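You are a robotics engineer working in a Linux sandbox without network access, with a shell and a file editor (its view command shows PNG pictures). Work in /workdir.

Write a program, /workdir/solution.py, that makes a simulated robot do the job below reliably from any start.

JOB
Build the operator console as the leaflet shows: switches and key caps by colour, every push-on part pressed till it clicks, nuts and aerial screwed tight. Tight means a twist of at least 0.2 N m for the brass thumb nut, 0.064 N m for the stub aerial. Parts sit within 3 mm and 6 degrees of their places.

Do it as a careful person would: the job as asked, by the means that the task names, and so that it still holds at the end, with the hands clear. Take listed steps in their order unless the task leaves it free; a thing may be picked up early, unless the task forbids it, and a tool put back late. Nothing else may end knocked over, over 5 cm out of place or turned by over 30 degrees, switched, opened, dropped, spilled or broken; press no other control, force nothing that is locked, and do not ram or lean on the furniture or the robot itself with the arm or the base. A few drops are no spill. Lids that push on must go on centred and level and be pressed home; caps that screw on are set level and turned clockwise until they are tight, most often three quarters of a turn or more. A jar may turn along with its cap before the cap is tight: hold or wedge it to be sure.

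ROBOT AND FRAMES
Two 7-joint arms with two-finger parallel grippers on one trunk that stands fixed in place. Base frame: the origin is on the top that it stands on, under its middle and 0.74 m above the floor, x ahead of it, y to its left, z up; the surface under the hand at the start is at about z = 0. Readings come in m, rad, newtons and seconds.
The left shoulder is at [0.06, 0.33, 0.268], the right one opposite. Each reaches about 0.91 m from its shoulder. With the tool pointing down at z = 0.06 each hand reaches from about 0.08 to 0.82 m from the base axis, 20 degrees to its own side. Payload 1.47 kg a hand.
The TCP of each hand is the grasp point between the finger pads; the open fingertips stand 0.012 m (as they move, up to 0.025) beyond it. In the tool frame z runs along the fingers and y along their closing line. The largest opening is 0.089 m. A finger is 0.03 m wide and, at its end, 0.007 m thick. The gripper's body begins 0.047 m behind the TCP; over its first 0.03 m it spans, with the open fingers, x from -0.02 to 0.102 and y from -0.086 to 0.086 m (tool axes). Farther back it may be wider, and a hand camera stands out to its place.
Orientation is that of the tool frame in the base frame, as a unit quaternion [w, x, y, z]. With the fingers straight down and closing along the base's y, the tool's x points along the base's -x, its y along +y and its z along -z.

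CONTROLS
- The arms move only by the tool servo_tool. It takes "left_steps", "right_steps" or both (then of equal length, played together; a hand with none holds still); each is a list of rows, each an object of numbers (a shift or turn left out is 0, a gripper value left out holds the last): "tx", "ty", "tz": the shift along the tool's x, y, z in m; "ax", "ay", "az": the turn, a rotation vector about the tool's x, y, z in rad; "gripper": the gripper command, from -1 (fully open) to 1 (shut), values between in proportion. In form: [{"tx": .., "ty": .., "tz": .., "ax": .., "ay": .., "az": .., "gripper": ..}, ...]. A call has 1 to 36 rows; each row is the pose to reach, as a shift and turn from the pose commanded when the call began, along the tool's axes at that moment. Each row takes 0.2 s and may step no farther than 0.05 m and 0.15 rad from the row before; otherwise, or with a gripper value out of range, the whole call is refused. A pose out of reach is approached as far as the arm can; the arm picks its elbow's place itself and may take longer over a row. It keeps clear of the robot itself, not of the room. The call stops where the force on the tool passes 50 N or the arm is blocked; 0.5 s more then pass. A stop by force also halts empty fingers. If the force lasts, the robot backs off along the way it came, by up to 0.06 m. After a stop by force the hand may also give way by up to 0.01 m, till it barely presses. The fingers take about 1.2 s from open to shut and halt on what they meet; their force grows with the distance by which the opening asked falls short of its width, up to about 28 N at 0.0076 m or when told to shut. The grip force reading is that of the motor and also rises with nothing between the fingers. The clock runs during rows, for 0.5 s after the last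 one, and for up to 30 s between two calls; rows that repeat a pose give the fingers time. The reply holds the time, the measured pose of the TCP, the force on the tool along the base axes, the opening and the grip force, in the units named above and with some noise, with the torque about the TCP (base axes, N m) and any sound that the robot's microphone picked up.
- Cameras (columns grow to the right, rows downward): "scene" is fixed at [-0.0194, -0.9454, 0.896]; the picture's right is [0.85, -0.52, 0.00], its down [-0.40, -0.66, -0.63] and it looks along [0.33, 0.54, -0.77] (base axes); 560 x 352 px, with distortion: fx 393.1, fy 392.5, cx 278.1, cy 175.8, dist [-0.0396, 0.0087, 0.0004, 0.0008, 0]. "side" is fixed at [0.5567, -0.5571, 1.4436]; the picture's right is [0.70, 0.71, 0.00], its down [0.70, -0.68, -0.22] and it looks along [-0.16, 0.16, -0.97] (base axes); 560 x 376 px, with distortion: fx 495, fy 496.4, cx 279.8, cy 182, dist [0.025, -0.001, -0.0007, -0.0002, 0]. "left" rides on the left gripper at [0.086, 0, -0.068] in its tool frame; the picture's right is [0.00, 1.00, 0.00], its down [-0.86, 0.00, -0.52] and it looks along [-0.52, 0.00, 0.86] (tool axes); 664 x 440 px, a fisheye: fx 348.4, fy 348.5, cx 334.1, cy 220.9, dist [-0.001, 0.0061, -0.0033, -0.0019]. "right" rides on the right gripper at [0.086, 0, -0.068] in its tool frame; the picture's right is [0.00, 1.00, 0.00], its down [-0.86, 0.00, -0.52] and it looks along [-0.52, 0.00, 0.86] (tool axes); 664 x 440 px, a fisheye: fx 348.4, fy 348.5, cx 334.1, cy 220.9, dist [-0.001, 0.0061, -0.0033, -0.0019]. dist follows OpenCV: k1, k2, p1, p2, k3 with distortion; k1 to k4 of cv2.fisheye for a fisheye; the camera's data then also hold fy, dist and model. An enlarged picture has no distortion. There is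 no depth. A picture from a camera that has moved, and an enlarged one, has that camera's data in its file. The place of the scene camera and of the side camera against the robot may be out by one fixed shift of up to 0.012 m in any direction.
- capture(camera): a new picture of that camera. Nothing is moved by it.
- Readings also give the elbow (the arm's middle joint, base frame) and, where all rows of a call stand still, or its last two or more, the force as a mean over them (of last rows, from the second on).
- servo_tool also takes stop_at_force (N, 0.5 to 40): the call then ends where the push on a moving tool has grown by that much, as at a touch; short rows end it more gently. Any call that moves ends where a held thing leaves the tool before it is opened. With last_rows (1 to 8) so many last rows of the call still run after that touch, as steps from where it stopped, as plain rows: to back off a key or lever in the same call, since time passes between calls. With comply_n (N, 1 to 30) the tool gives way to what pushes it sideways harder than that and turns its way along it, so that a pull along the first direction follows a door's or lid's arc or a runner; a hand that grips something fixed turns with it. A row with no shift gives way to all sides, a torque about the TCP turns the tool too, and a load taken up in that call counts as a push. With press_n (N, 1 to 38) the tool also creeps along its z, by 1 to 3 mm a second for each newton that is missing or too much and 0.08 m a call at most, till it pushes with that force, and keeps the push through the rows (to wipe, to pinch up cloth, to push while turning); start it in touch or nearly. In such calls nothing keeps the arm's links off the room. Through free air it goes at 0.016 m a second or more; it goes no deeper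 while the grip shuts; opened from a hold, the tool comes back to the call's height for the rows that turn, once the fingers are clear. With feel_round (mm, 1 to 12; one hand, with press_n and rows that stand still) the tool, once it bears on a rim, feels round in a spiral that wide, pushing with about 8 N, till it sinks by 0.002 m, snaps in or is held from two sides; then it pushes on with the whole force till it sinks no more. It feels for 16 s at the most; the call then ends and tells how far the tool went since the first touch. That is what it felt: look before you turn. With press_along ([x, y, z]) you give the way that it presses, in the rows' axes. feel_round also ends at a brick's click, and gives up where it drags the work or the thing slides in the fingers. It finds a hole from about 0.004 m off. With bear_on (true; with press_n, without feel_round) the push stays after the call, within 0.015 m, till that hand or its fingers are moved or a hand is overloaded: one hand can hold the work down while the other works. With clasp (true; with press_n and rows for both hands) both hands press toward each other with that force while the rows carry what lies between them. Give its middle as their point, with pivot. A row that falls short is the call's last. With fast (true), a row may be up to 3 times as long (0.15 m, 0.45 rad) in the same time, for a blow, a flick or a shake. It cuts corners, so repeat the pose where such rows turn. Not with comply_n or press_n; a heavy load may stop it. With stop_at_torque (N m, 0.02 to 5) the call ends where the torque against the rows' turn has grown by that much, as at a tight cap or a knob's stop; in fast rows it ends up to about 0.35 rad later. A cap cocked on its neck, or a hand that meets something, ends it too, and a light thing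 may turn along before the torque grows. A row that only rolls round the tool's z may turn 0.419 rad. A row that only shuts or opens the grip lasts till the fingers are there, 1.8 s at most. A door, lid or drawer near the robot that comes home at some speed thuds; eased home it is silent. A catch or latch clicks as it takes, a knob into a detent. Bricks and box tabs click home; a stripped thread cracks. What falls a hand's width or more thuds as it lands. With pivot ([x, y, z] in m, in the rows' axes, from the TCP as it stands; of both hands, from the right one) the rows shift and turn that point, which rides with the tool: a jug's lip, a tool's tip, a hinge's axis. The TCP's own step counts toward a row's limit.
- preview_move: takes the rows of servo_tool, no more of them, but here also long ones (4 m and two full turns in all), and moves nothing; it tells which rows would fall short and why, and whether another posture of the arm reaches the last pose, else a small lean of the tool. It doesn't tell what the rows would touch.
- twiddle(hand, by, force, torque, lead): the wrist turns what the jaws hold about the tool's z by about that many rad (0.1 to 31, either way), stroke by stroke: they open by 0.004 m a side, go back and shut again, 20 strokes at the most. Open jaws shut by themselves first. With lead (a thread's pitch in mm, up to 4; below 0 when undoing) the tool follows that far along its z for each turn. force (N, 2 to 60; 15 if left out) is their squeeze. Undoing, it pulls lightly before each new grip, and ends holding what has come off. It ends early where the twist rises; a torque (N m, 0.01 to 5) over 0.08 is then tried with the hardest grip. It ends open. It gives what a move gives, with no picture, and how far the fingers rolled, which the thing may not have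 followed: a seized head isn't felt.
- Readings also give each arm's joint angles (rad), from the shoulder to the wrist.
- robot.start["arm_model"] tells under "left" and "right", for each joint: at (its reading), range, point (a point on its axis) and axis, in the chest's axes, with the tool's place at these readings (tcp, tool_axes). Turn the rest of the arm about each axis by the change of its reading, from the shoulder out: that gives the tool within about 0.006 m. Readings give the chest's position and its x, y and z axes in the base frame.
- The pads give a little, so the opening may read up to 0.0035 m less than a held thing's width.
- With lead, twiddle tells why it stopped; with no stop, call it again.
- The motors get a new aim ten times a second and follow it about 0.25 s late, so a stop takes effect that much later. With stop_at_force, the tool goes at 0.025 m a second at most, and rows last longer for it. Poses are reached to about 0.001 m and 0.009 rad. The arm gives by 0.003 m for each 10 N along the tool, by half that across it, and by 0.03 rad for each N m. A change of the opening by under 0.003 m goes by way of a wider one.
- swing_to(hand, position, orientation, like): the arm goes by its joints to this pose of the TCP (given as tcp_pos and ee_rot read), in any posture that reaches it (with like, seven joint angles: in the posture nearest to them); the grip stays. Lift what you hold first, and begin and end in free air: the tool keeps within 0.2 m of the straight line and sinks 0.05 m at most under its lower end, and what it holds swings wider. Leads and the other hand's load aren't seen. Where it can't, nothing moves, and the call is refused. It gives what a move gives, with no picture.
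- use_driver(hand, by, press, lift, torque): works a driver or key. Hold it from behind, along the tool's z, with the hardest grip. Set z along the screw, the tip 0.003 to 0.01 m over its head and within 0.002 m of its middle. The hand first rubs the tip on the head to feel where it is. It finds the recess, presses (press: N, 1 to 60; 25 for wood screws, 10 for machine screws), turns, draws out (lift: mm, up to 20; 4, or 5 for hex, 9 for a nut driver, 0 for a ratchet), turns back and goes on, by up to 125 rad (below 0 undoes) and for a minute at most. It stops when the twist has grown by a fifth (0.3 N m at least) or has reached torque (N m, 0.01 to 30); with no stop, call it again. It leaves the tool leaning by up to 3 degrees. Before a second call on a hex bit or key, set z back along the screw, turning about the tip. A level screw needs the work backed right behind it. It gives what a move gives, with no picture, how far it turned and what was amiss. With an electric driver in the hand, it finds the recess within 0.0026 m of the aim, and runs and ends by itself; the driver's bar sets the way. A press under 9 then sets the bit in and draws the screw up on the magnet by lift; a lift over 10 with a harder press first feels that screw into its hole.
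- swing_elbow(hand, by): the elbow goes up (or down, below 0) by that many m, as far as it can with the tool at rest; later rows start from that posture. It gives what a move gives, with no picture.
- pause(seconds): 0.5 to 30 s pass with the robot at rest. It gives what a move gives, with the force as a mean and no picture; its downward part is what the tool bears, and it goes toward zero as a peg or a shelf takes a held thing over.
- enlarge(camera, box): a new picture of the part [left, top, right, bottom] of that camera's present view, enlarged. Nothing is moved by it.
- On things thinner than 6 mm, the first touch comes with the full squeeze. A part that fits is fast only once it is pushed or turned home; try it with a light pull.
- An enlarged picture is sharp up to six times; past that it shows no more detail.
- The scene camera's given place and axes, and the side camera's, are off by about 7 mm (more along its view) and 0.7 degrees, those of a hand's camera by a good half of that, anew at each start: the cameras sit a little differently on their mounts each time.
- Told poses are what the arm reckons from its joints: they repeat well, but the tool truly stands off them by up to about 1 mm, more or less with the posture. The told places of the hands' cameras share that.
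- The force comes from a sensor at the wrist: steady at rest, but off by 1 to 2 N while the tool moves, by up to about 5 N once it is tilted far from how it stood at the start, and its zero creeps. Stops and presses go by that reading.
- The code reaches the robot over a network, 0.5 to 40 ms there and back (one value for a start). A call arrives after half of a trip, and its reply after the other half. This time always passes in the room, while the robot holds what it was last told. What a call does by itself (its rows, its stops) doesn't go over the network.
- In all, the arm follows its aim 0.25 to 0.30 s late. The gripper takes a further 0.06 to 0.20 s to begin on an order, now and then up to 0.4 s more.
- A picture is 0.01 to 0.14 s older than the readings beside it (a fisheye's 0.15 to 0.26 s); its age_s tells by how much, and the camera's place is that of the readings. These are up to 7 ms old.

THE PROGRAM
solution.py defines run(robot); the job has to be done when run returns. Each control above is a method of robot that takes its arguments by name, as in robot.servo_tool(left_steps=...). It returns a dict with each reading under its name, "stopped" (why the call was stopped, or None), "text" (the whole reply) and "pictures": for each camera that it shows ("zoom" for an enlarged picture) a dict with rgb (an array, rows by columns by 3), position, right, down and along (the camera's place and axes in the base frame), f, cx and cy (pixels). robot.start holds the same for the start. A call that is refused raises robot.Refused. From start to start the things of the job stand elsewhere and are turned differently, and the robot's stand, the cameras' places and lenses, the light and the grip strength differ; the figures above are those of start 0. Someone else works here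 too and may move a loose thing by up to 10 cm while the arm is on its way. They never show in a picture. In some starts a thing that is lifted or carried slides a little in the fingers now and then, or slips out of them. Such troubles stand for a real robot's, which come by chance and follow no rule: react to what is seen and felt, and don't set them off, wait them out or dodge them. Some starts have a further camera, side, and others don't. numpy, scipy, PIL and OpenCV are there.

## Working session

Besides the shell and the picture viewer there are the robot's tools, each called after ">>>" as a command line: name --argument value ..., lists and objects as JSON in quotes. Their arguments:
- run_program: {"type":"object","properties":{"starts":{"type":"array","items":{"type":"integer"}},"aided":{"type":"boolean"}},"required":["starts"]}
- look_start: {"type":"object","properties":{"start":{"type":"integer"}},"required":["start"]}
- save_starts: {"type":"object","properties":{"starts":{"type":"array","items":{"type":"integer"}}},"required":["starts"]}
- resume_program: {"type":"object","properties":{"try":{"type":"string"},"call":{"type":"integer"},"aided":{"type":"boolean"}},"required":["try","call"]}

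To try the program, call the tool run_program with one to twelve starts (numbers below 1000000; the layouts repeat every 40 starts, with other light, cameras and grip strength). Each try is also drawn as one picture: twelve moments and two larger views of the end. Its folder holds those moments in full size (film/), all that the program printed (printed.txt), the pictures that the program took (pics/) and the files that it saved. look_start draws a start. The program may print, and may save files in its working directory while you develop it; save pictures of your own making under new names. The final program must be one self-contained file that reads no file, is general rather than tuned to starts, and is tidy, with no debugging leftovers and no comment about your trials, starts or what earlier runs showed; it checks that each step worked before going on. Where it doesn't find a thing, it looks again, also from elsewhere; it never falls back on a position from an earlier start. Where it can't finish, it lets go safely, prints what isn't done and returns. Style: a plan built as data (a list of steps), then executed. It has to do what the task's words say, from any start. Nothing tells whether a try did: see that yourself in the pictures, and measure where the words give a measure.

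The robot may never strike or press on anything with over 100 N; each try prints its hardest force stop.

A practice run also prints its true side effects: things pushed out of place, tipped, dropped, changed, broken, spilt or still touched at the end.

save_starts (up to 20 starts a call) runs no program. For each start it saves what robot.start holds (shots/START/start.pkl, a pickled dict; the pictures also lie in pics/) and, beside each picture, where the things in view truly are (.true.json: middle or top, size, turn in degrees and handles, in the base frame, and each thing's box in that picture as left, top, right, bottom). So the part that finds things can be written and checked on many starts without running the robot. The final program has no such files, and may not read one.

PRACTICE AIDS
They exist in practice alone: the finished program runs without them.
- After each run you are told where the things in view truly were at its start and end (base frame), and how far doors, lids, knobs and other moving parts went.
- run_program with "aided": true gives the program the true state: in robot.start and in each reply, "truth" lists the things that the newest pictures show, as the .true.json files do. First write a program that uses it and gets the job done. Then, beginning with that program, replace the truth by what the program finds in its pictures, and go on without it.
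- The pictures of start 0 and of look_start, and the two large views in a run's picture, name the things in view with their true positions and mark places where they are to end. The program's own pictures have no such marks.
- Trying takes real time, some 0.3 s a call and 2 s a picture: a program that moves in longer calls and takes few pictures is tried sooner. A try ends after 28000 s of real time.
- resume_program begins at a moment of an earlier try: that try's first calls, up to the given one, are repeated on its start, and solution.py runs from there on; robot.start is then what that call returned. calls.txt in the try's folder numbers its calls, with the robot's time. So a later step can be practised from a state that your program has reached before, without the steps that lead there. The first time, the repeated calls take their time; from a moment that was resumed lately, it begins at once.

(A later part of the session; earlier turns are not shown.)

View /workdir/tmp/a.png

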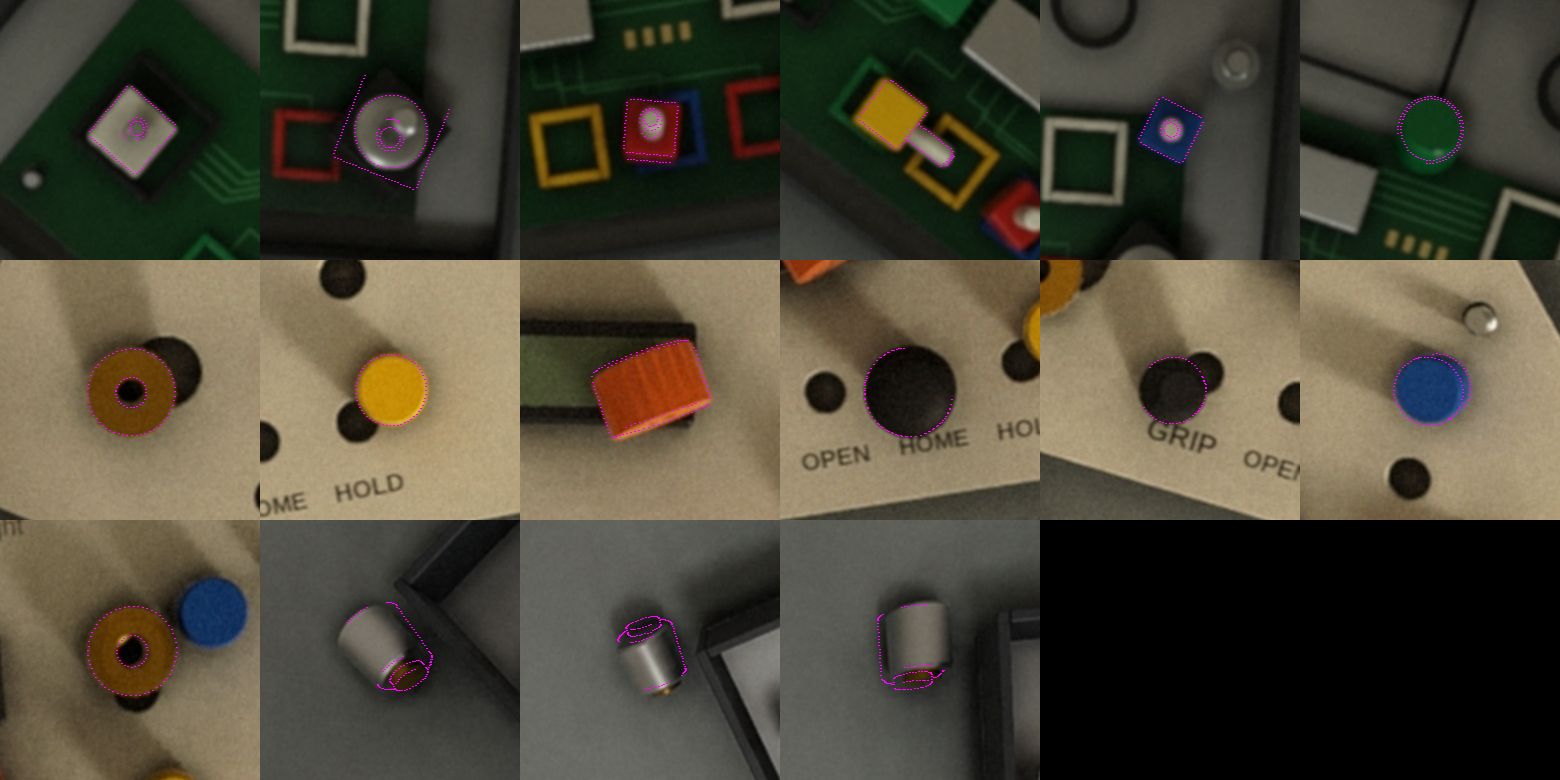

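```bash
cd /workdir; wc -l src/*; cat dev/build.sh; cat src/z_debug.py; ls runs | tail -20
```

```text
  296 src/a_shapes.py
  301 src/b_vision.py
  290 src/c_hand.py
  179 src/d_bench.py
  668 src/e_job.py
   74 src/z_debug.py
 1808 total
#!/bin/bash
cd /workdir; cat src/[a-z]_*.py > solution.py; python3 -m py_compile solution.py && echo built $(wc -l < solution.py)


# ---- debug
import pickle, time as _time, traceback as _tb, os as _os
_LOG = open('log.txt', 'w', buffering=1); _T0 = _time.time(); _STATE = {}; _VIEWS = []
_os.makedirs('v', exist_ok=True)
def _fmt(a):
    if isinstance(a, np.ndarray) and a.shape == (6,): return f'{(a[:3]*1000).round(1).tolist()}mm {(a[3:]*1000).round().astype(int).tolist()}mrad'
    if isinstance(a, np.ndarray): return str(a.round(3).tolist())
    if isinstance(a, float): return f'{a:.4g}' if abs(a) < .1 else f'{a:.2f}'
    return str(a)
def trace(*a, view=None, bodies=()):
    if view is not None:
        view.rec.setdefault('bodies', []).append([(s, p.copy()) for s, p in bodies]); view.rec['tag'] += ' ' + str(a[0]); view.rec['mount'] = view.lens.mount.copy()
    if a[0]: print(f"[{_STATE.get('t', 0):.0f}/{_time.time()-_T0:.0f}]", *map(_fmt, a), *([f"v{view.rec['i']}"] if view is not None else []), file=_LOG)
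def extra(hand): return [l for l in hand.reading['text'].split('\n') if l and not l.startswith(('left_', 'right_', 'chest', 'time_s', 'strokes')) and 'joints allow' not in l and 'changed by as much' not in l]
def say(tag, hand, stance):
    trace(tag, round((hand.tool[2, 3] - stance[2]) / MM, 1), ((hand.tool[:2, 3] - stance[:2]) / MM).round(1), 'F', hand.read('ft_force').round(0).astype(int), *([extra(hand)] if extra(hand) else []))
def _world():
    b = _STATE['b'].bench
    return b.shell and (b.shell.place.copy(), [(t.name, t.place.copy(), t.score, t.stray) for t in b.things], [(t.name, t.place) for t in b.fitted])
_look = Hand.look
def _look2(self, point, radius):
    v = _look(self, point, radius); p = _STATE['zoom']; i = len(_VIEWS); cv2.imwrite(f'v/{i}.png', p['rgb'][:, :, ::-1])
    v.rec = dict(i=i, f=p['f'], cx=p['cx'], cy=p['cy'], tool=v.tool, w=self.opening, world=_world(), hand=self.name, mount=self.lens.mount.copy(), grey=self.lens.grey, tag='', t=_STATE.get('t'), point=np.array(point), load=self.load and (self.load.name, self.load.place.copy()), q=self.read('joint angles'))
    _VIEWS.append(v.rec); return v
Hand.look = _look2
def _wrap(cls, name, after):
    f = getattr(cls, name)
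    def g(self, *a, **k):
        try: r = f(self, *a, **k)
        except Mishap as e: raise
        after(self, r, *a, **k); return r
    setattr(cls, name, g)
_d = lambda t: f'{t.name}({t.middle[0]:.3f},{t.middle[1]:.3f},{f"z{t.middle[2]*1000:.0f}," if abs(t.middle[2]) > .001 else ""}{np.degrees(yaw_of(t.place)):.0f};{t.score:.2f})'
_wrap(Builder, 'calibrate', lambda s, r, h, *a: trace('mount', h.name, step_of(inv(Lens.NOMINAL) @ h.lens.mount), _d(s.bench.shell), s.bench.shell.middle))
_wrap(Builder, 'survey', lambda s, r: trace('survey', *map(_d, [t for t in s.bench.things if t.name != 'clutter'])))
_wrap(Builder, 'measure', lambda s, r, h, t: trace('measured', _d(r), 'moved', ((r.middle - t.middle)[:2] * 1000).round(1), f'v{len(_VIEWS)-1}'))
_wrap(Builder, 'pick', lambda s, r, *a: trace('picked', *((r.name, 'w', r.opening, 'gf', float(r.read('grasp_force')), r.stance.round(2), 'q', r.read('joint angles').round(1).tolist()) if r else ('NONE',))))
_wrap(Hand, 'swing', lambda s, r, *a: _STATE['b'].bench.shell and trace('swung', s.name))
_wrap(Builder, 'go', lambda s, r, h, g, **k: r or trace('no way', h.name, g))
_wrap(Builder, 'set_down', lambda s, r, h, *a: trace('set down', _d(s.bench.things[-1])))
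_wrap(Builder, 'observe', lambda s, r, p, *a, **k: s.bench.shell and trace('observe', np.array(p[:2]), r and f"v{r.rec['i']}"))
class _Spy:
    def __init__(s, r): s._r = r; s.start = r.start; s.Refused = r.Refused
    def __getattr__(s, n):
        def f(**k):
            try: r = getattr(s._r, n)(**k)
            except s.Refused as e: trace('REFUSED', n, str(e)[:200]); raise
            _STATE['t'] = r.get('time_s', _STATE.get('t', 0)); _STATE['n'] = _STATE.get('n', 0) + 1
            if n == 'swing_elbow': _STATE['elbows'] = _STATE.get('elbows', 0) + 1; trace('elbow', k['hand'], np.round(_STATE['q'][k['hand']][1:3], 1), np.round(r[k['hand'] + '_joint angles'][1:3], 1), ((np.array(r[k['hand'] + '_tcp_pos']) - _STATE['p'][k['hand']]) * 1000).round(1), r['stopped'] or '')
            if 'left_tcp_pos' in r: _STATE['q'] = {h: r[h + '_joint angles'] for h in ('left', 'right')}; _STATE['p'] = {h: np.array(r[h + '_tcp_pos']) for h in ('left', 'right')}
            if n == 'enlarge': _STATE['zoom'] = r['pictures']['zoom']
            if n == 'preview_move' and 'short' in r['text']: trace('preview', r['text'][:200])
            odd = [l for l in r['text'].split('\n') if l.startswith('heard') and 'snap' not in l]
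            if odd or (r['stopped'] and 'stop_at_force' not in k and 'feel_round' not in k and n != 'twiddle') or (r['stopped'] and 'left' in r['stopped'].replace('left hand','').replace('left tool','')): trace('!!', n, r['stopped'], odd)
            return r
        return f
_init = Builder.__init__
def _init2(self, robot): _STATE['b'] = self; _init(self, robot)
Builder.__init__ = _init2
_co = Builder.carry_out
def _co2(self, step):
    _STATE['step'] = step
    _STATE.setdefault('snaps', []).append(pickle.dumps(dict(call=_STATE['n'], step=next(i for i, s in enumerate(PLAN) if s is step), shell=self.bench.shell.place, things=[(t.name, t.place, t.score, t.stray) for t in self.bench.things], fitted=[(t.name, t.place) for t in self.bench.fitted], lens=[(h.lens.mount, h.lens.grey) for h in self.hands])))
    trace('=====', step.part, 'call', _STATE['n']); return _co(self, step)
Builder.carry_out = _co2
_run = run
def run(robot):
    try: _run(_Spy(robot))
    except Exception: print(_tb.format_exc()[-900:]); trace(_tb.format_exc())
    finally:
        for r in _VIEWS: r['bodies'] = [[([s.__dict__ for s in so], p) for so, p in b] for b in r.get('bodies', [])]
        pickle.dump(dict(views=_VIEWS, snaps=_STATE.get('snaps'), grey={h.name: h.lens.grey for h in _STATE['b'].hands}), open('log.pkl', 'wb')); trace('end')
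017_start12
017_start13
017_start15
017_start3
017_start4
018_start19
018_start20
018_start21
018_start22
018_start23
018_start24
018_start25
018_start27
018_start28
018_start29
018_start30
018_start31
019_start28
020_start21
021_start30
```

```bash
cd /workdir; cat src/e_job.py
```

```text
# ------------------------------------------------------------------------------ the plan

@dataclass
class Step:
    part: str
    onto: str               # the part of the console that guides it to its seat
    seat: tuple             # of the part's foot, in the shell's frame
    entry: float            # height of the foot at which the part first meets the console
    fixing: str             # 'click', 'lay' or 'screw'
    yaw: float = 0.0
    torque: float = 0.0     # N m at which a screwed part is tight
    turns: float = 0.0      # about how often it goes round till then
    lead: float = 0.0

    @property
    def place(self):
        return pose(*np.multiply(self.seat, MM), self.yaw)

    @property
    def travel(self):
        return (self.entry - self.seat[2]) * MM


PLAN = [
    *(Step('motor', 'shell', (x, 47, 8.6), 13.9, 'click') for x in (-68, 68)),
    Step('battery', 'shell', (0, 47, 8.6), 12.8, 'lay', yaw=QUARTER),
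    Step('board', 'shell', (0, -26, 10.3), 21, 'lay'),
    Step('encoder', 'board', (68, -2, 13.3), 16.9, 'click'),
    Step('joystick', 'board', (-72, -22, 13.3), 16.9, 'click'),
    *(Step(f'{colour} switch', 'board', (x, -44, 13.3), 16.9, 'click') for colour, x in KEYS.items()),
    Step('plate', 'shell', (0, 0, 30.8), 49, 'lay'),
    *(Step('nut', 'shell', (x, 30, 33.8), 42.7, 'screw', torque=0.2, turns=6, lead=1.25)
      for x in (-112, 112)),
    *(Step(f'{colour} cap', f'{colour} switch', (x, -44, 37.7), 44.1, 'click') for colour, x in KEYS.items()),
    Step('knob', 'encoder', (68, -2, 37.3), 46.2, 'click'),
    Step('grip', 'joystick', (-72, -22, 39), 49, 'click'),
    Step('aerial', 'shell', (60, 94, 22), 28.3, 'screw', torque=0.064, turns=3, lead=1.1),
]

SURVEY = [(0.23, -0.15), (0.52, -0.15), (0.52, -0.45), (0.50, -0.75), (0.23, -0.75), (0.25, -0.45),
          (0.23, 0.15), (0.52, 0.15), (0.52, 0.45), (0.25, 0.45)]
ROOMY = 0.012           # a gap that is ample
NARROW = 0.002          # the least gap that the fingers go into
CARRY_HEIGHT = 0.065    # of a carried part's foot
HOVER_HEIGHT = 0.08     # of the empty fingertips
JAW_PLAY = 0.012        # how much wider than a part the jaws open to take it
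TIPPING_PITCH = 1.08    # at which a toppled part is put down
ATTEMPTS = 10           # for each step


@dataclass
class Grasp:
    hand: Hand
    stance: np.ndarray
    load: Thing             # the part as it is to be put down, with its pose in the tool frame
    width: float
    cost: float             # of taking the part so
    seating: float = 0.0    # the cost of bringing it to its seat


# ------------------------------------------------------------------------------ the work

class Builder:
    def __init__(self, robot):
        self.robot, self.bench = robot, Bench()
        self.hands = [Hand(robot, 'right'), Hand(robot, 'left')]
        self.random = np.random.default_rng(0)
        self.failed_grasps = []

    # ---- getting about

    def gaps(self, hand, stances, opening=None, load=None, without=None):
        return self.bench.clearances(*hand.spheres(stances, opening or hand.opening, load), without)

    def routes(self, hand, goal):
        """Clear ways to the goal, the shortest first: straight, or through one or two other stances."""
        start = hand.stance
        ends = self.gaps(hand, [start, goal], load=hand.load).min()
        least = min(ROOMY, ends - 0.2 * abs(ends))

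        def detour(share):
            via = start + share * (goal - start)
            via[:3] += self.random.normal(0, [0.1, 0.1, 0.04]) * self.random.uniform(0.3, 1.5)
            via[2] = max(via[2], min(start[2], goal[2]))
            via[3] = self.random.choice([start[3], goal[3], hand.bearing(via) + self.random.uniform(0.6, 5.7)])
            return via

        def length(stances):
            return norm(np.diff(hand.between([start, start, *stances]), axis=0) * [1, 1, 1, 0.1, 0.1], axis=1).sum()

        def candidates():
            yield [goal]
            for shares in ([0.5], [0.15, 0.85]):
                yield from sorted(([*map(detour, shares), goal] for _ in range(250)), key=length)

        for stances in candidates():
            path = hand.between([start, *stances], 0.015, 0.08)
            if hand.reach_to_spare(path) > min(0, hand.reach_to_spare(start)) - 0.002:
                if all(self.gaps(hand, path[first::4], load=hand.load).min() > least
                       for first in range(min(4, len(path)))):
                    yield stances

    def rise(self, hand):
        """Lifts the hand, or the part in it, above the things on the bench."""
        lowest = hand.aim[2, 3] - fingertip_reach(hand.opening) - HOVER_HEIGHT
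        if hand.load:
            lowest = (hand.aim @ hand.load.place)[2, 3] - CARRY_HEIGHT
        if lowest < -0.003:
            hand.move(raised(hand.stance, -lowest), shift=0.02)

    def travel(self, hand, goal, then=()):
        """Moves to the goal if it, and the stances that are to follow, can be reached."""
        self.rise(hand)
        for stances in islice(self.routes(hand, goal), 3):
            if hand.can_follow([*stances, *then]):
                if hand.follow(stances):
                    hand.lift_elbow()
                    return True
                if hand.reading['stopped']:
                    raise Mishap(f'the {hand.name} hand met something on its way')
                break
        return False

    def park(self, hand):
        if not self.travel(hand, hand.rest):
            hand.follow([raised(hand.stance, hand.rest[2] - hand.stance[2])])
        if hand.contorted or not hand.resting:
            hand.swing(hand.rest)

    def go(self, hand, goal, then=()):
        """Travels to the goal, with the other hand out of the way and both arms in their usual posture."""
        for each in sorted(self.hands, key=lambda each: each is hand):
            if each.contorted or not (each is hand or each.resting):
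                self.park(each)
        return self.travel(hand, goal, then)

    # ---- looking

    def observe(self, point, distance):
        """A view of the point and what lies around it, from as straight above as can be."""
        point, options = np.r_[point[:2], 0.0], []
        for hand in self.hands:
            for turn in np.arange(-2.4, 2.5, 0.6):
                for pitch in (0.75, 0.55, 0.36, 0.18, 0):
                    stance = vantage(point, distance, hand.bearing(point) + np.pi + turn, pitch)
                    cost = abs(pitch - LOOK_ANGLE) + 0.1 * abs(turn) + norm(point[:2] - hand.shoulder)
                    if hand.reach_to_spare(stance) > 0.02:
                        options.append((cost, hand, stance))
        options = [option for option in sorted(options, key=lambda option: option[0])
                   if self.gaps(option[1], option[2], WIDEST)[0] > 2 * ROOMY]
        for _, hand, stance in options[:6]:
            if self.go(hand, stance):
                if hand.opening < WIDEST - 0.005:
                    hand.set_jaws(WIDEST)
                return hand.look(point, 0.52 * distance)
        return None

    def survey(self):
        """Finds the shell and all that lies around it, and calibrates the cameras on the way."""
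        bench = self.bench
        for hand in self.hands:
            hand.move(raised(hand.stance, max(0.35 - hand.stance[2], 0)))
            hand.swing(hand.rest)
        views = [view for spot in SURVEY if (view := self.observe(spot, 0.42))]
        for hand in self.hands:
            near = [view.image[::8, ::8] for view in views if view.lens is hand.lens][:2]
            hand.lens.grey = np.percentile(near, 45, axis=(0, 1, 2))
        bench.shell = bench.find_large('shell', views)
        if bench.shell is None:
            raise Mishap('the shell was not found')
        for aside in (0.15, -0.15, 0):
            if bench.note_leaflet(views).score > 0.25:
                break
            views += filter(None, [self.observe(apply(bench.shell.place, [aside, 0.2, 0]), 0.42)])
        else:
            raise Mishap('the leaflet was not found')
        bench.note_large(views)
        for hand in self.hands[::-1]:
            self.calibrate(hand, views)
        bench.note_large(views)
        leaflet = bench.note_leaflet(views)
        views += filter(None, [self.observe(apply(leaflet.place, [x, 0, 0]), 0.36) for x in (0.3, -0.3)])
        for view in views:
            bench.scan(view, view.eye, 0.36)

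    def prepare(self):
        for _ in range(3):
            try:
                return self.survey()
            except Mishap as mishap:
                print(f'Survey: {mishap}')
        raise Impasse('the bench could not be surveyed')

    def calibrate(self, hand, views):
        """Finds how the camera truly sits on the hand, by viewing one large thing from all round."""
        subject = self.bench.shell
        if norm(subject.middle[:2] - hand.shoulder) > 0.62:
            subject = min([subject, *self.bench.named('plate'), *self.bench.named('board')],
                          key=lambda thing: abs(norm(thing.middle[:2] - hand.shoulder) - 0.4))
        views = [view for view in views if view.lens is hand.lens and view.sees(subject.middle[None], border=30)[0]]
        for turn, pitch, distance in ((-2.3, 0, 0.2), (-1.1, 0.4, 0.33), (0, 0, 0.18), (1.1, 0.4, 0.2), (2.3, 0, 0.28)):
            stance = vantage(subject.middle, distance, hand.bearing(subject.middle) + np.pi + turn, pitch)
            if hand.reach_to_spare(stance) > 0 and self.gaps(hand, stance)[0] > 2 * ROOMY and self.go(hand, stance):
                views.append(hand.look(subject.middle, 0.15))
        if len(views) > 1:
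            for reach in (0.02, 0.004):
                subject.place, _ = align(views, [subject.body], ON_BENCH, reach, 0.004,
                                         mount_spread=[0.005] * 3 + [0.008] * 3)

    def seek(self, part, spots):
        """Looks at one spot after another till one more such part turns up."""
        bench, known = self.bench, len(self.bench.named(part))
        for spot in spots + self.random.normal(0, 0.015, np.shape(spots)):
            if view := self.observe(spot, 0.36):
                if KINDS[part].large:
                    bench.note_fallen(view, part)
                else:
                    bench.comb(view, part, spot, 0.15)
                    bench.scan(view, view.eye, 0.36)
            if len(bench.named(part)) > known:
                return True
        return False

    def find(self, part):
        """The likeliest such loose part; it is sought anew all over the bench if none is known."""
        spots = sorted(SURVEY, key=lambda spot: norm(spot - self.bench.shell.middle[:2]))
        if not self.bench.named(part) and not self.seek(part, np.vstack([spots, np.add(spots, (0.08, 0.15))])):
            raise Impasse(f'the {part} was not found')
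        return self.bench.named(part)[0]

    def find_again(self, thing):
        """Seeks a thing around the place where it went missing."""
        bench = self.bench
        if thing is not bench.shell:
            around = 0.13 * np.array([(0, 0), (-1, 1), (1, -1), (-1, -1), (1, 1)])
            self.seek(thing.part, thing.middle[:2] + around)
        elif view := self.observe(thing.middle, 0.42):
            if found := bench.find_large(bench.deck.name, [view], thing.middle, bench.deck.middle[2]):
                bench.shell.place = found.place @ inv(bench.deck.place)

    def measure(self, hand, thing):
        """Looks closely at the thing and its neighbours, and returns it as it stands now."""
        bench = self.bench
        view = hand.look(thing.middle, 0.16 if thing.kind.large else 0.075)
        if thing.kind.large:
            bench.forget([thing])
            place, agreed = align([view], [thing.body], ASKEW if thing.stray else ON_BENCH, 0.008, 0.003, bench.screens())
            if agreed > 0.55:
                bench.things.append(Thing(thing.name, place, agreed, thing.stray))
        else:
            bench.review(view, thing.middle, 0.085)
        for other in bench.named(thing.part):
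            if norm(other.middle - thing.middle) < 0.025:
                return other
        raise Loss(thing)

    def locate(self, view, step, screens=()):
        """Corrects the console's pose, and the view's camera, by what is seen round the step's seat."""
        bench = self.bench
        deck, guide = bench.deck, next(part for part in bench.fitted if part.name == step.onto)
        view.lens = copy(view.lens)
        place, agreed = align([view], [(deck.kind.solids, bench.shell.place @ deck.place)],
                              [0.004, 0.004, 1e-5, 1e-5, 1e-5, 0.02], 0.004, 0.002,
                              [*bench.console(deck), *screens], [0.001] * 3 + [0.004] * 3)
        trace('deck', agreed, step_of(inv(bench.shell.place @ step.place) @ place @ inv(deck.place) @ step.place))
        if agreed < 0.35:
            raise Loss(bench.shell)
        bench.shell.place = place @ inv(deck.place)
        place, agreed = align([view], [(guide.kind.solids, bench.shell.place @ guide.place)],
                              [0.001, 0.001, 1e-5, 1e-5, 1e-5, 0.002], 0.002, 0.002 if guide.kind.large else 0.0007,
                              [*bench.console(guide), *screens])
        trace('guide', agreed, step_of(inv(bench.shell.place @ step.place) @ place @ inv(guide.place) @ step.place), view=view, bodies=bench.console())
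        if agreed > 0.45:
            bench.shell.place = place @ inv(guide.place)

    def see_load(self, hand, view, screens):
        """The held part's pose in the tool frame as the view shows it, and how well it agrees."""
        load, kind = hand.load, hand.load.kind
        place, agreed = align([view], [(kind.solids, view.tool @ load.place)],
                              [0.002, 0.002, 1e-5, 1e-5, 1e-5, 0.02], 0.003, 0.003 if kind.large else 0.001, screens)
        free, a2 = align([view], [(kind.solids, view.tool @ load.place)],
                              [0.004, 0.004, 0.004, 0.1, 0.1, 0.05], 0.005, 0.003 if kind.large else 0.001, screens)
        trace('held', agreed, step_of(inv(view.tool @ load.place) @ place)[[0, 1, 5]] * 1000, 'free', a2, step_of(inv(view.tool @ load.place) @ free), view=view, bodies=[(kind.solids, place)])
        return inv(view.tool) @ place, agreed

    # ---- choosing how to hold a part

    def grasp(self, hand, thing, heading, pitch, aside, width):
        """The grasp that has the part so far aside from the fingers' middle; None if it cannot be had."""
        kind = thing.kind
        corner = (0.0048 if kind.large else 0.0025) + FINGER_HALF * abs(np.sin(pitch)) + aside * np.sin(pitch)
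        tips = apply(thing.place, kind.hold) + [0, 0, max(kind.tips, corner)]
        stance = np.r_[tips - apply(tool_at([0, 0, 0, heading, pitch]), [aside, 0, fingertip_reach(width)]),
                       heading, pitch]
        path = np.array([raised(stance, by) for by in (0, 0.012, 0.03, 0.07)])
        spare = hand.reach_to_spare(path)
< truncated lines 297-366 >
...ing):
        options = [grasp for hand in self.hands for grasp in self.grasps(hand, thing, (0, 0.25, -0.25, 0.5, -0.5))]
        return sorted(options, key=lambda grasp: grasp.cost)

    # ---- handling

    def approach(self, thing, grasp):
        """Goes over the thing, if the grasp can be reached from there."""
        hand = grasp.hand
        self.rise(hand)
        hand.set_jaws(grasp.width + JAW_PLAY + 0.02)
        above = raised(grasp.stance, HOVER_HEIGHT - thing.kind.tips + 0.05 * thing.kind.large)
        return self.go(hand, above, then=[grasp.stance])

    def pick(self, thing, choices):
        """Takes the thing by the best of the grasps that choices gives for it; returns the hand."""
        for _ in range(6):
            planned = next(iter(choices(thing)), None)
            if planned is None:
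                break
            if not self.approach(thing, planned):
                self.failed_grasps.append(planned)
                continue
            thing = self.measure(planned.hand, thing)
            for grasp in choices(thing):
                alike = grasp.hand is planned.hand and norm(wrap(grasp.stance[3:] - planned.stance[3:])) < 0.2
                if alike and grasp.cost < planned.cost + 1:
                    self.take(thing, grasp)
                    return grasp.hand
        return None

    def take(self, thing, grasp):
        hand, load = grasp.hand, grasp.load
        hand.set_jaws(grasp.width + JAW_PLAY)
        hand.settle(raised(grasp.stance, 0.055 - thing.kind.tips))
        if not hand.follow([grasp.stance], 0.01, stop_at_force=7):
            self.failed_grasps.append(grasp)
            raise Mishap(f'the fingers met something beside the {thing.name}')
        hand.set_jaws(0)
        if abs(hand.opening + 0.001 - grasp.width) > 0.0035:
            self.failed_grasps.append(grasp)
            hand.set_jaws(grasp.width + JAW_PLAY)
            raise Mishap(f'the fingers did not close on the {thing.name}')
        self.bench.forget([thing])
        # The jaws centre the part and square it to themselves.
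        load.place[[0, 2], 3] = (inv(hand.tool) @ tool_at(grasp.stance) @ load.place)[[0, 2], 3]
        hand.load, hand.span = load, hand.opening
        if not load.stray:
            view = hand.look(thing.middle + [0, 0, thing.kind.size[2] / 2], 0.16 if thing.kind.large else 0.05)
            load.place, load.score = self.see_load(hand, view, [])
        self.rise(hand)

    def placings(self, hand):
        """Free poses on the bench for the held part, the roomy and handy ones first."""
        load, bench = hand.load, self.bench
        here = hand.aim @ load.place
        taker = min(self.hands, key=lambda other: norm(bench.shell.middle[:2] - other.shoulder))
        spots = [np.array([x, y]) for x in np.arange(0.12, 0.5, 0.03)
                 for y in bench.shell.middle[1] + np.arange(-0.42, 0.43, 0.03)]
        spots.sort(key=lambda spot: norm(spot - here[:2, 3]) + 0.5 * norm(spot - bench.shell.middle[:2])
                   + (not 0.24 < norm(spot - taker.shoulder) < 0.62))
        footprint = load_spheres(load.name, np.eye(4))
        for room in (0.029, 0.018, 0.008):
            for spot in spots:
                for yaw in yaw_of(here) + np.array([0, 1, -1, 2, -2, 3, -3, 4]) * np.pi / 4:
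                    thing = Thing(load.name, pose(*spot, 0, yaw), stray=load.stray and not load.kind.large)
                    stance = stance_of(thing.place @ inv(load.place))
                    path = np.array([raised(stance, by) for by in (0, 0.03, CARRY_HEIGHT)])
                    if hand.reach_to_spare(path) < 0.015:
                        continue
                    if bench.clearances(apply(thing.place, footprint[None, :, :3]), footprint[:, 3])[0] < room:
                        if load.kind.large:
                            continue
                        break
                    if self.gaps(hand, path, hand.span + JAW_PLAY).min() > min(room, ROOMY):
                        yield thing, stance
                        if not load.kind.turns:
                            break

    def set_down(self, hand):
        """Stands the held part on a free spot, if possible one from which it can go to its seat."""
        step = next(step for step in PLAN if step.part == hand.load.part)
        for choosy in (True, False):
            for thing, stance in islice(self.placings(hand), 60):
                if choosy and not any(grasp.cost < 1.5 for grasp in self.onward_grasps(thing, step)):
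                    continue
                if self.go(hand, raised(stance, CARRY_HEIGHT), then=[stance]):
                    if not hand.follow([raised(stance, 0.015)], 0.01, stop_at_force=5):
                        self.bench.things.append(Thing('clutter', thing.place, 0))
                        continue
                    hand.follow([raised(stance, -0.003)], 0.002, stop_at_force=3)
                    hand.let_go(JAW_PLAY)
                    self.bench.things.append(thing)
                    self.rise(hand)
                    return
        raise Impasse(f'there is no room to put the {hand.load.name} down')

    def make_room(self, thing):
        """Moves the nearest other part away from the thing."""
        near = [other for other in self.bench.near(thing.middle, 0.09) if other is not thing and other.kind.tips]
        for other in sorted(near, key=lambda other: norm(other.middle - thing.middle)):
            if hand := self.pick(other, self.any_grasps):
                self.set_down(hand)
                return
        view = self.observe(thing.middle, 0.24)
        if view and not thing.kind.large:
            self.bench.review(view, thing.middle, 0.12)

    def fetch(self, step):
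        """Gets the step's part into a hand that can seat it, by way of the bench if need be."""
        for _ in range(6):
            thing, hand = self.find(step.part), None
            onward = self.onward_grasps(thing, step)
            if onward and (onward[0].cost < 2.5 or all(onward[0].cost < grasp.cost + 1 for grasp in self.any_grasps(thing))):
                if thing.kind.large:
                    # A large part in the hand hides its seat, so that is looked at beforehand.
                    self.inspect_seat(onward[0], step)
                hand = self.pick(thing, lambda thing: self.onward_grasps(thing, step))
                if hand and not hand.load.stray:
                    return hand
            if hand := hand or self.pick(self.find(step.part), self.any_grasps):
                self.set_down(hand)
            else:
                self.make_room(self.find(step.part))
        raise Mishap(f'no good hold on the {step.part} was found')

    # ---- fitting

    def inspect_seat(self, grasp, step):
        hand, stance = grasp.hand, self.seatings(grasp.hand, step, grasp.load, grasp.width)[0][1]
        self.rise(hand)
        hand.set_jaws(WIDEST)
        if self.go(hand, raised(stance, 0.075)):
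            self.locate(hand.look(self.bench.shell.middle, 0.16), step)

    def line_up(self, hand, step):
        """Brings the held part over its seat, looks at both, and returns the stance that seats it."""
        bench, load = self.bench, hand.load
        lift = max(step.travel + 0.016, 0.028)
        for _, stance in self.seatings(hand, step, load, hand.span)[:4]:
            if self.go(hand, raised(stance, max(lift, CARRY_HEIGHT - step.place[2, 3])), then=[stance]):
                break
        else:
            raise Mishap(f'the seat of the {step.part} cannot be reached')
        hand.move(raised(stance, lift))
        seated = inv(bench.shell.place) @ tool_at(stance) @ load.place
        view = hand.look(apply(bench.shell.place, seated[:3, 3]) + [0, 0, lift / 2], 0.16 if load.kind.large else 0.065)
        held, agreed = self.see_load(hand, view, bench.console())
        if norm(held[:3, 3] - load.place[:3, 3]) > 0.0012 or agreed < 0.4 * load.score:
            raise Mishap(f'the {step.part} has slid in the fingers')
        if not load.kind.large:
            self.locate(view, step, [(load.kind.solids, view.tool @ held)])
            held, _ = self.see_load(hand, view, bench.console())
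        # The pose of the hold is made up for by shifting and turning only; the pitch stays as it is.
        return np.r_[stance_of(bench.shell.place @ seated @ inv(held))[:4], stance[4]]

    def lower(self, hand, step, stance):
        """Lowers the held part into its guide, feeling round for it if need be; returns whether it is in."""
        hand.clicked = False
        hand.settle(raised(stance, step.travel + 0.0025))
        say('over', hand, stance)
        hand.follow([raised(stance, -0.003)], 0.0015, stop_at_force=3)
        say('touch', hand, stance)
        if not hand.clicked:
            hand.press(4 if step.fixing == 'screw' else 7)
            say('press', hand, stance)
        allowed = {'click': step.travel / 2 - 0.0005, 'lay': 0.0016, 'screw': step.travel + 0.002}[step.fixing]
        if not hand.clicked and hand.tool[2, 3] - stance[2] > allowed:
            hand.press(9, feel_round=3)
            say('felt', hand, stance)
        return hand.clicked or hand.tool[2, 3] - stance[2] < allowed

    def press_home(self, hand, step, stance):
        """Presses the entered part till it clicks: in the grip, or else on its top with the shut fingers."""
        for force in (13, 20):
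            if not hand.clicked:
                hand.press(force)
                say(f'press{force}', hand, stance)
        hand.ease_off()
        hand.let_go(0.006)
        if hand.clicked:
            return
        part = Thing(step.part, self.bench.shell.place @ step.place)
        top = np.r_[hand.stance[:2], part.middle[2] + part.kind.size[2] + fingertip_reach(0), hand.stance[3:]]
        hand.move(raised(top, 0.008), shift=0.01)
        hand.set_jaws(0.003)
        if not hand.follow([raised(top, -0.003)], 0.002, stop_at_force=3):
            for force in (8, 16, 28):
                if not hand.clicked:
                    hand.press(force)
                    say(f'top{force}', hand, top)
            hand.ease_off()
        say('top', hand, top)
        if not hand.clicked:
            raise Loss(part)

    def screw_on(self, hand, step):
        """Turns the part till it is tight; one that binds too early is undone. Returns whether it is on."""
        load, axis, turned = hand.load, hand.tool[:2, 3], 0.0
        hand.load = None
        for _ in range(5):
            rolled, tight = hand.turn(25, step.lead, 1.5 * step.torque)
            turned += rolled
            say('turn', hand, np.r_[axis, self.bench.shell.middle[2] + step.place[2, 3] + load.place[2, 3]])
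            if tight:
                break
            hand.settle(np.r_[axis, hand.stance[2:]])
        if tight and turned > 0.7 * 2 * np.pi * step.turns:
            return True
        for _ in range(3):
            hand.turn(-min(turned + 2 * np.pi, 25), -step.lead, 3 * step.torque)
            say('undo', hand, np.r_[axis, self.bench.shell.middle[2] + step.place[2, 3] + load.place[2, 3]])
            if hand.opening < hand.span + 0.002:
                break
        else:
            hand.set_jaws(0)
        hand.load = load
        return False

    def fit(self, hand, step):
        """Fits the held part, taking aim afresh if it does not go on."""
        for _ in range(3):
            stance = self.line_up(hand, step)
            entered = self.lower(hand, step, stance)
            if entered and step.fixing == 'click':
                return self.press_home(hand, step, stance)
            hand.ease_off()
            if entered and step.fixing == 'lay':
                return hand.let_go(0.006)
            if entered and self.screw_on(hand, step):
                return None
            hand.move(raised(hand.stance, step.travel + 0.005), shift=0.004, stop_at_force=8)
        raise Mishap(f'the {step.part} did not go on')

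    def shows_seated(self, view, step):
        bench, kind = self.bench, KINDS[step.part]
        if not kind.large:
            with suppress(Loss):
                self.locate(view, step, [(kind.solids, bench.shell.place @ step.place)])
        seat = bench.shell.place @ step.place
        spread = [0.002, 0.002, 0.005, 0.02, 0.02, 0.02] if kind.large else [3e-4, 3e-4, 0.005, 1e-3, 1e-3, 0.02]
        place, agreed = align([view], [(kind.solids, seat)], spread, 0.005, 0.003 if kind.large else 0.001, bench.console())
        trace('after', agreed, step_of(inv(seat) @ place), view=view, bodies=[(kind.solids, place)])
        return agreed > 0.4 and norm((place[:3, 3] - seat[:3, 3]) / [0.003, 0.003, 0.004]) < 1

    def check_seat(self, hand, step):
        """Backs away from the fitted part and sees, from elsewhere too if need be, that it has stayed."""
        part = Thing(step.part, self.bench.shell.place @ step.place)
        hand.follow([raised(hand.stance, 0.035)], 0.01)
        if self.shows_seated(hand.look(part.middle + [0, 0, 0.01], 0.16 if part.kind.large else 0.065), step):
            return
        for aside in ((-0.08, 0), (0, 0.08), (0, -0.08)):
            view = self.observe(part.middle[:2] + aside, 0.28)
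            if view and self.shows_seated(view, step):
                return
        raise Loss(part)

    def carry_out(self, step):
        """Does one step of the plan, starting afresh from what is seen whenever it goes amiss."""
        lost = None
        for _ in range(ATTEMPTS):
            try:
                for hand in self.hands:
                    if hand.load:
                        self.set_down(hand)
                if lost:
                    self.find_again(lost)
                    lost = None
                hand = self.fetch(step)
                self.fit(hand, step)
                self.check_seat(hand, step)
                self.bench.fitted.append(Thing(step.part, step.place))
                return
            except Mishap as mishap:
                print(f'{step.part}: {mishap}')
                trace('MISHAP', mishap)
                if isinstance(mishap, Loss):
                    lost = mishap.thing
        raise Impasse(f'the {step.part} could not be fitted')

    def withdraw(self):
        """Puts down whatever is still held and takes both hands clear."""
        for hand in self.hands:
            try:
                if hand.load:
                    self.set_down(hand)
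                self.park(hand)
            except (Mishap, Impasse, self.robot.Refused) as trouble:
                print(f'While withdrawing: {trouble}')


def run(robot):
    builder, undone = Builder(robot), list(PLAN)
    try:
        builder.prepare()
        while undone:
            builder.carry_out(undone[0])
            undone.pop(0)
    except (Mishap, Impasse, robot.Refused) as trouble:
        print(f'Stopped: {trouble}. Not fitted: {", ".join(step.part for step in undone)}.')
    else:
        print('The console is built.')
    builder.withdraw()
```

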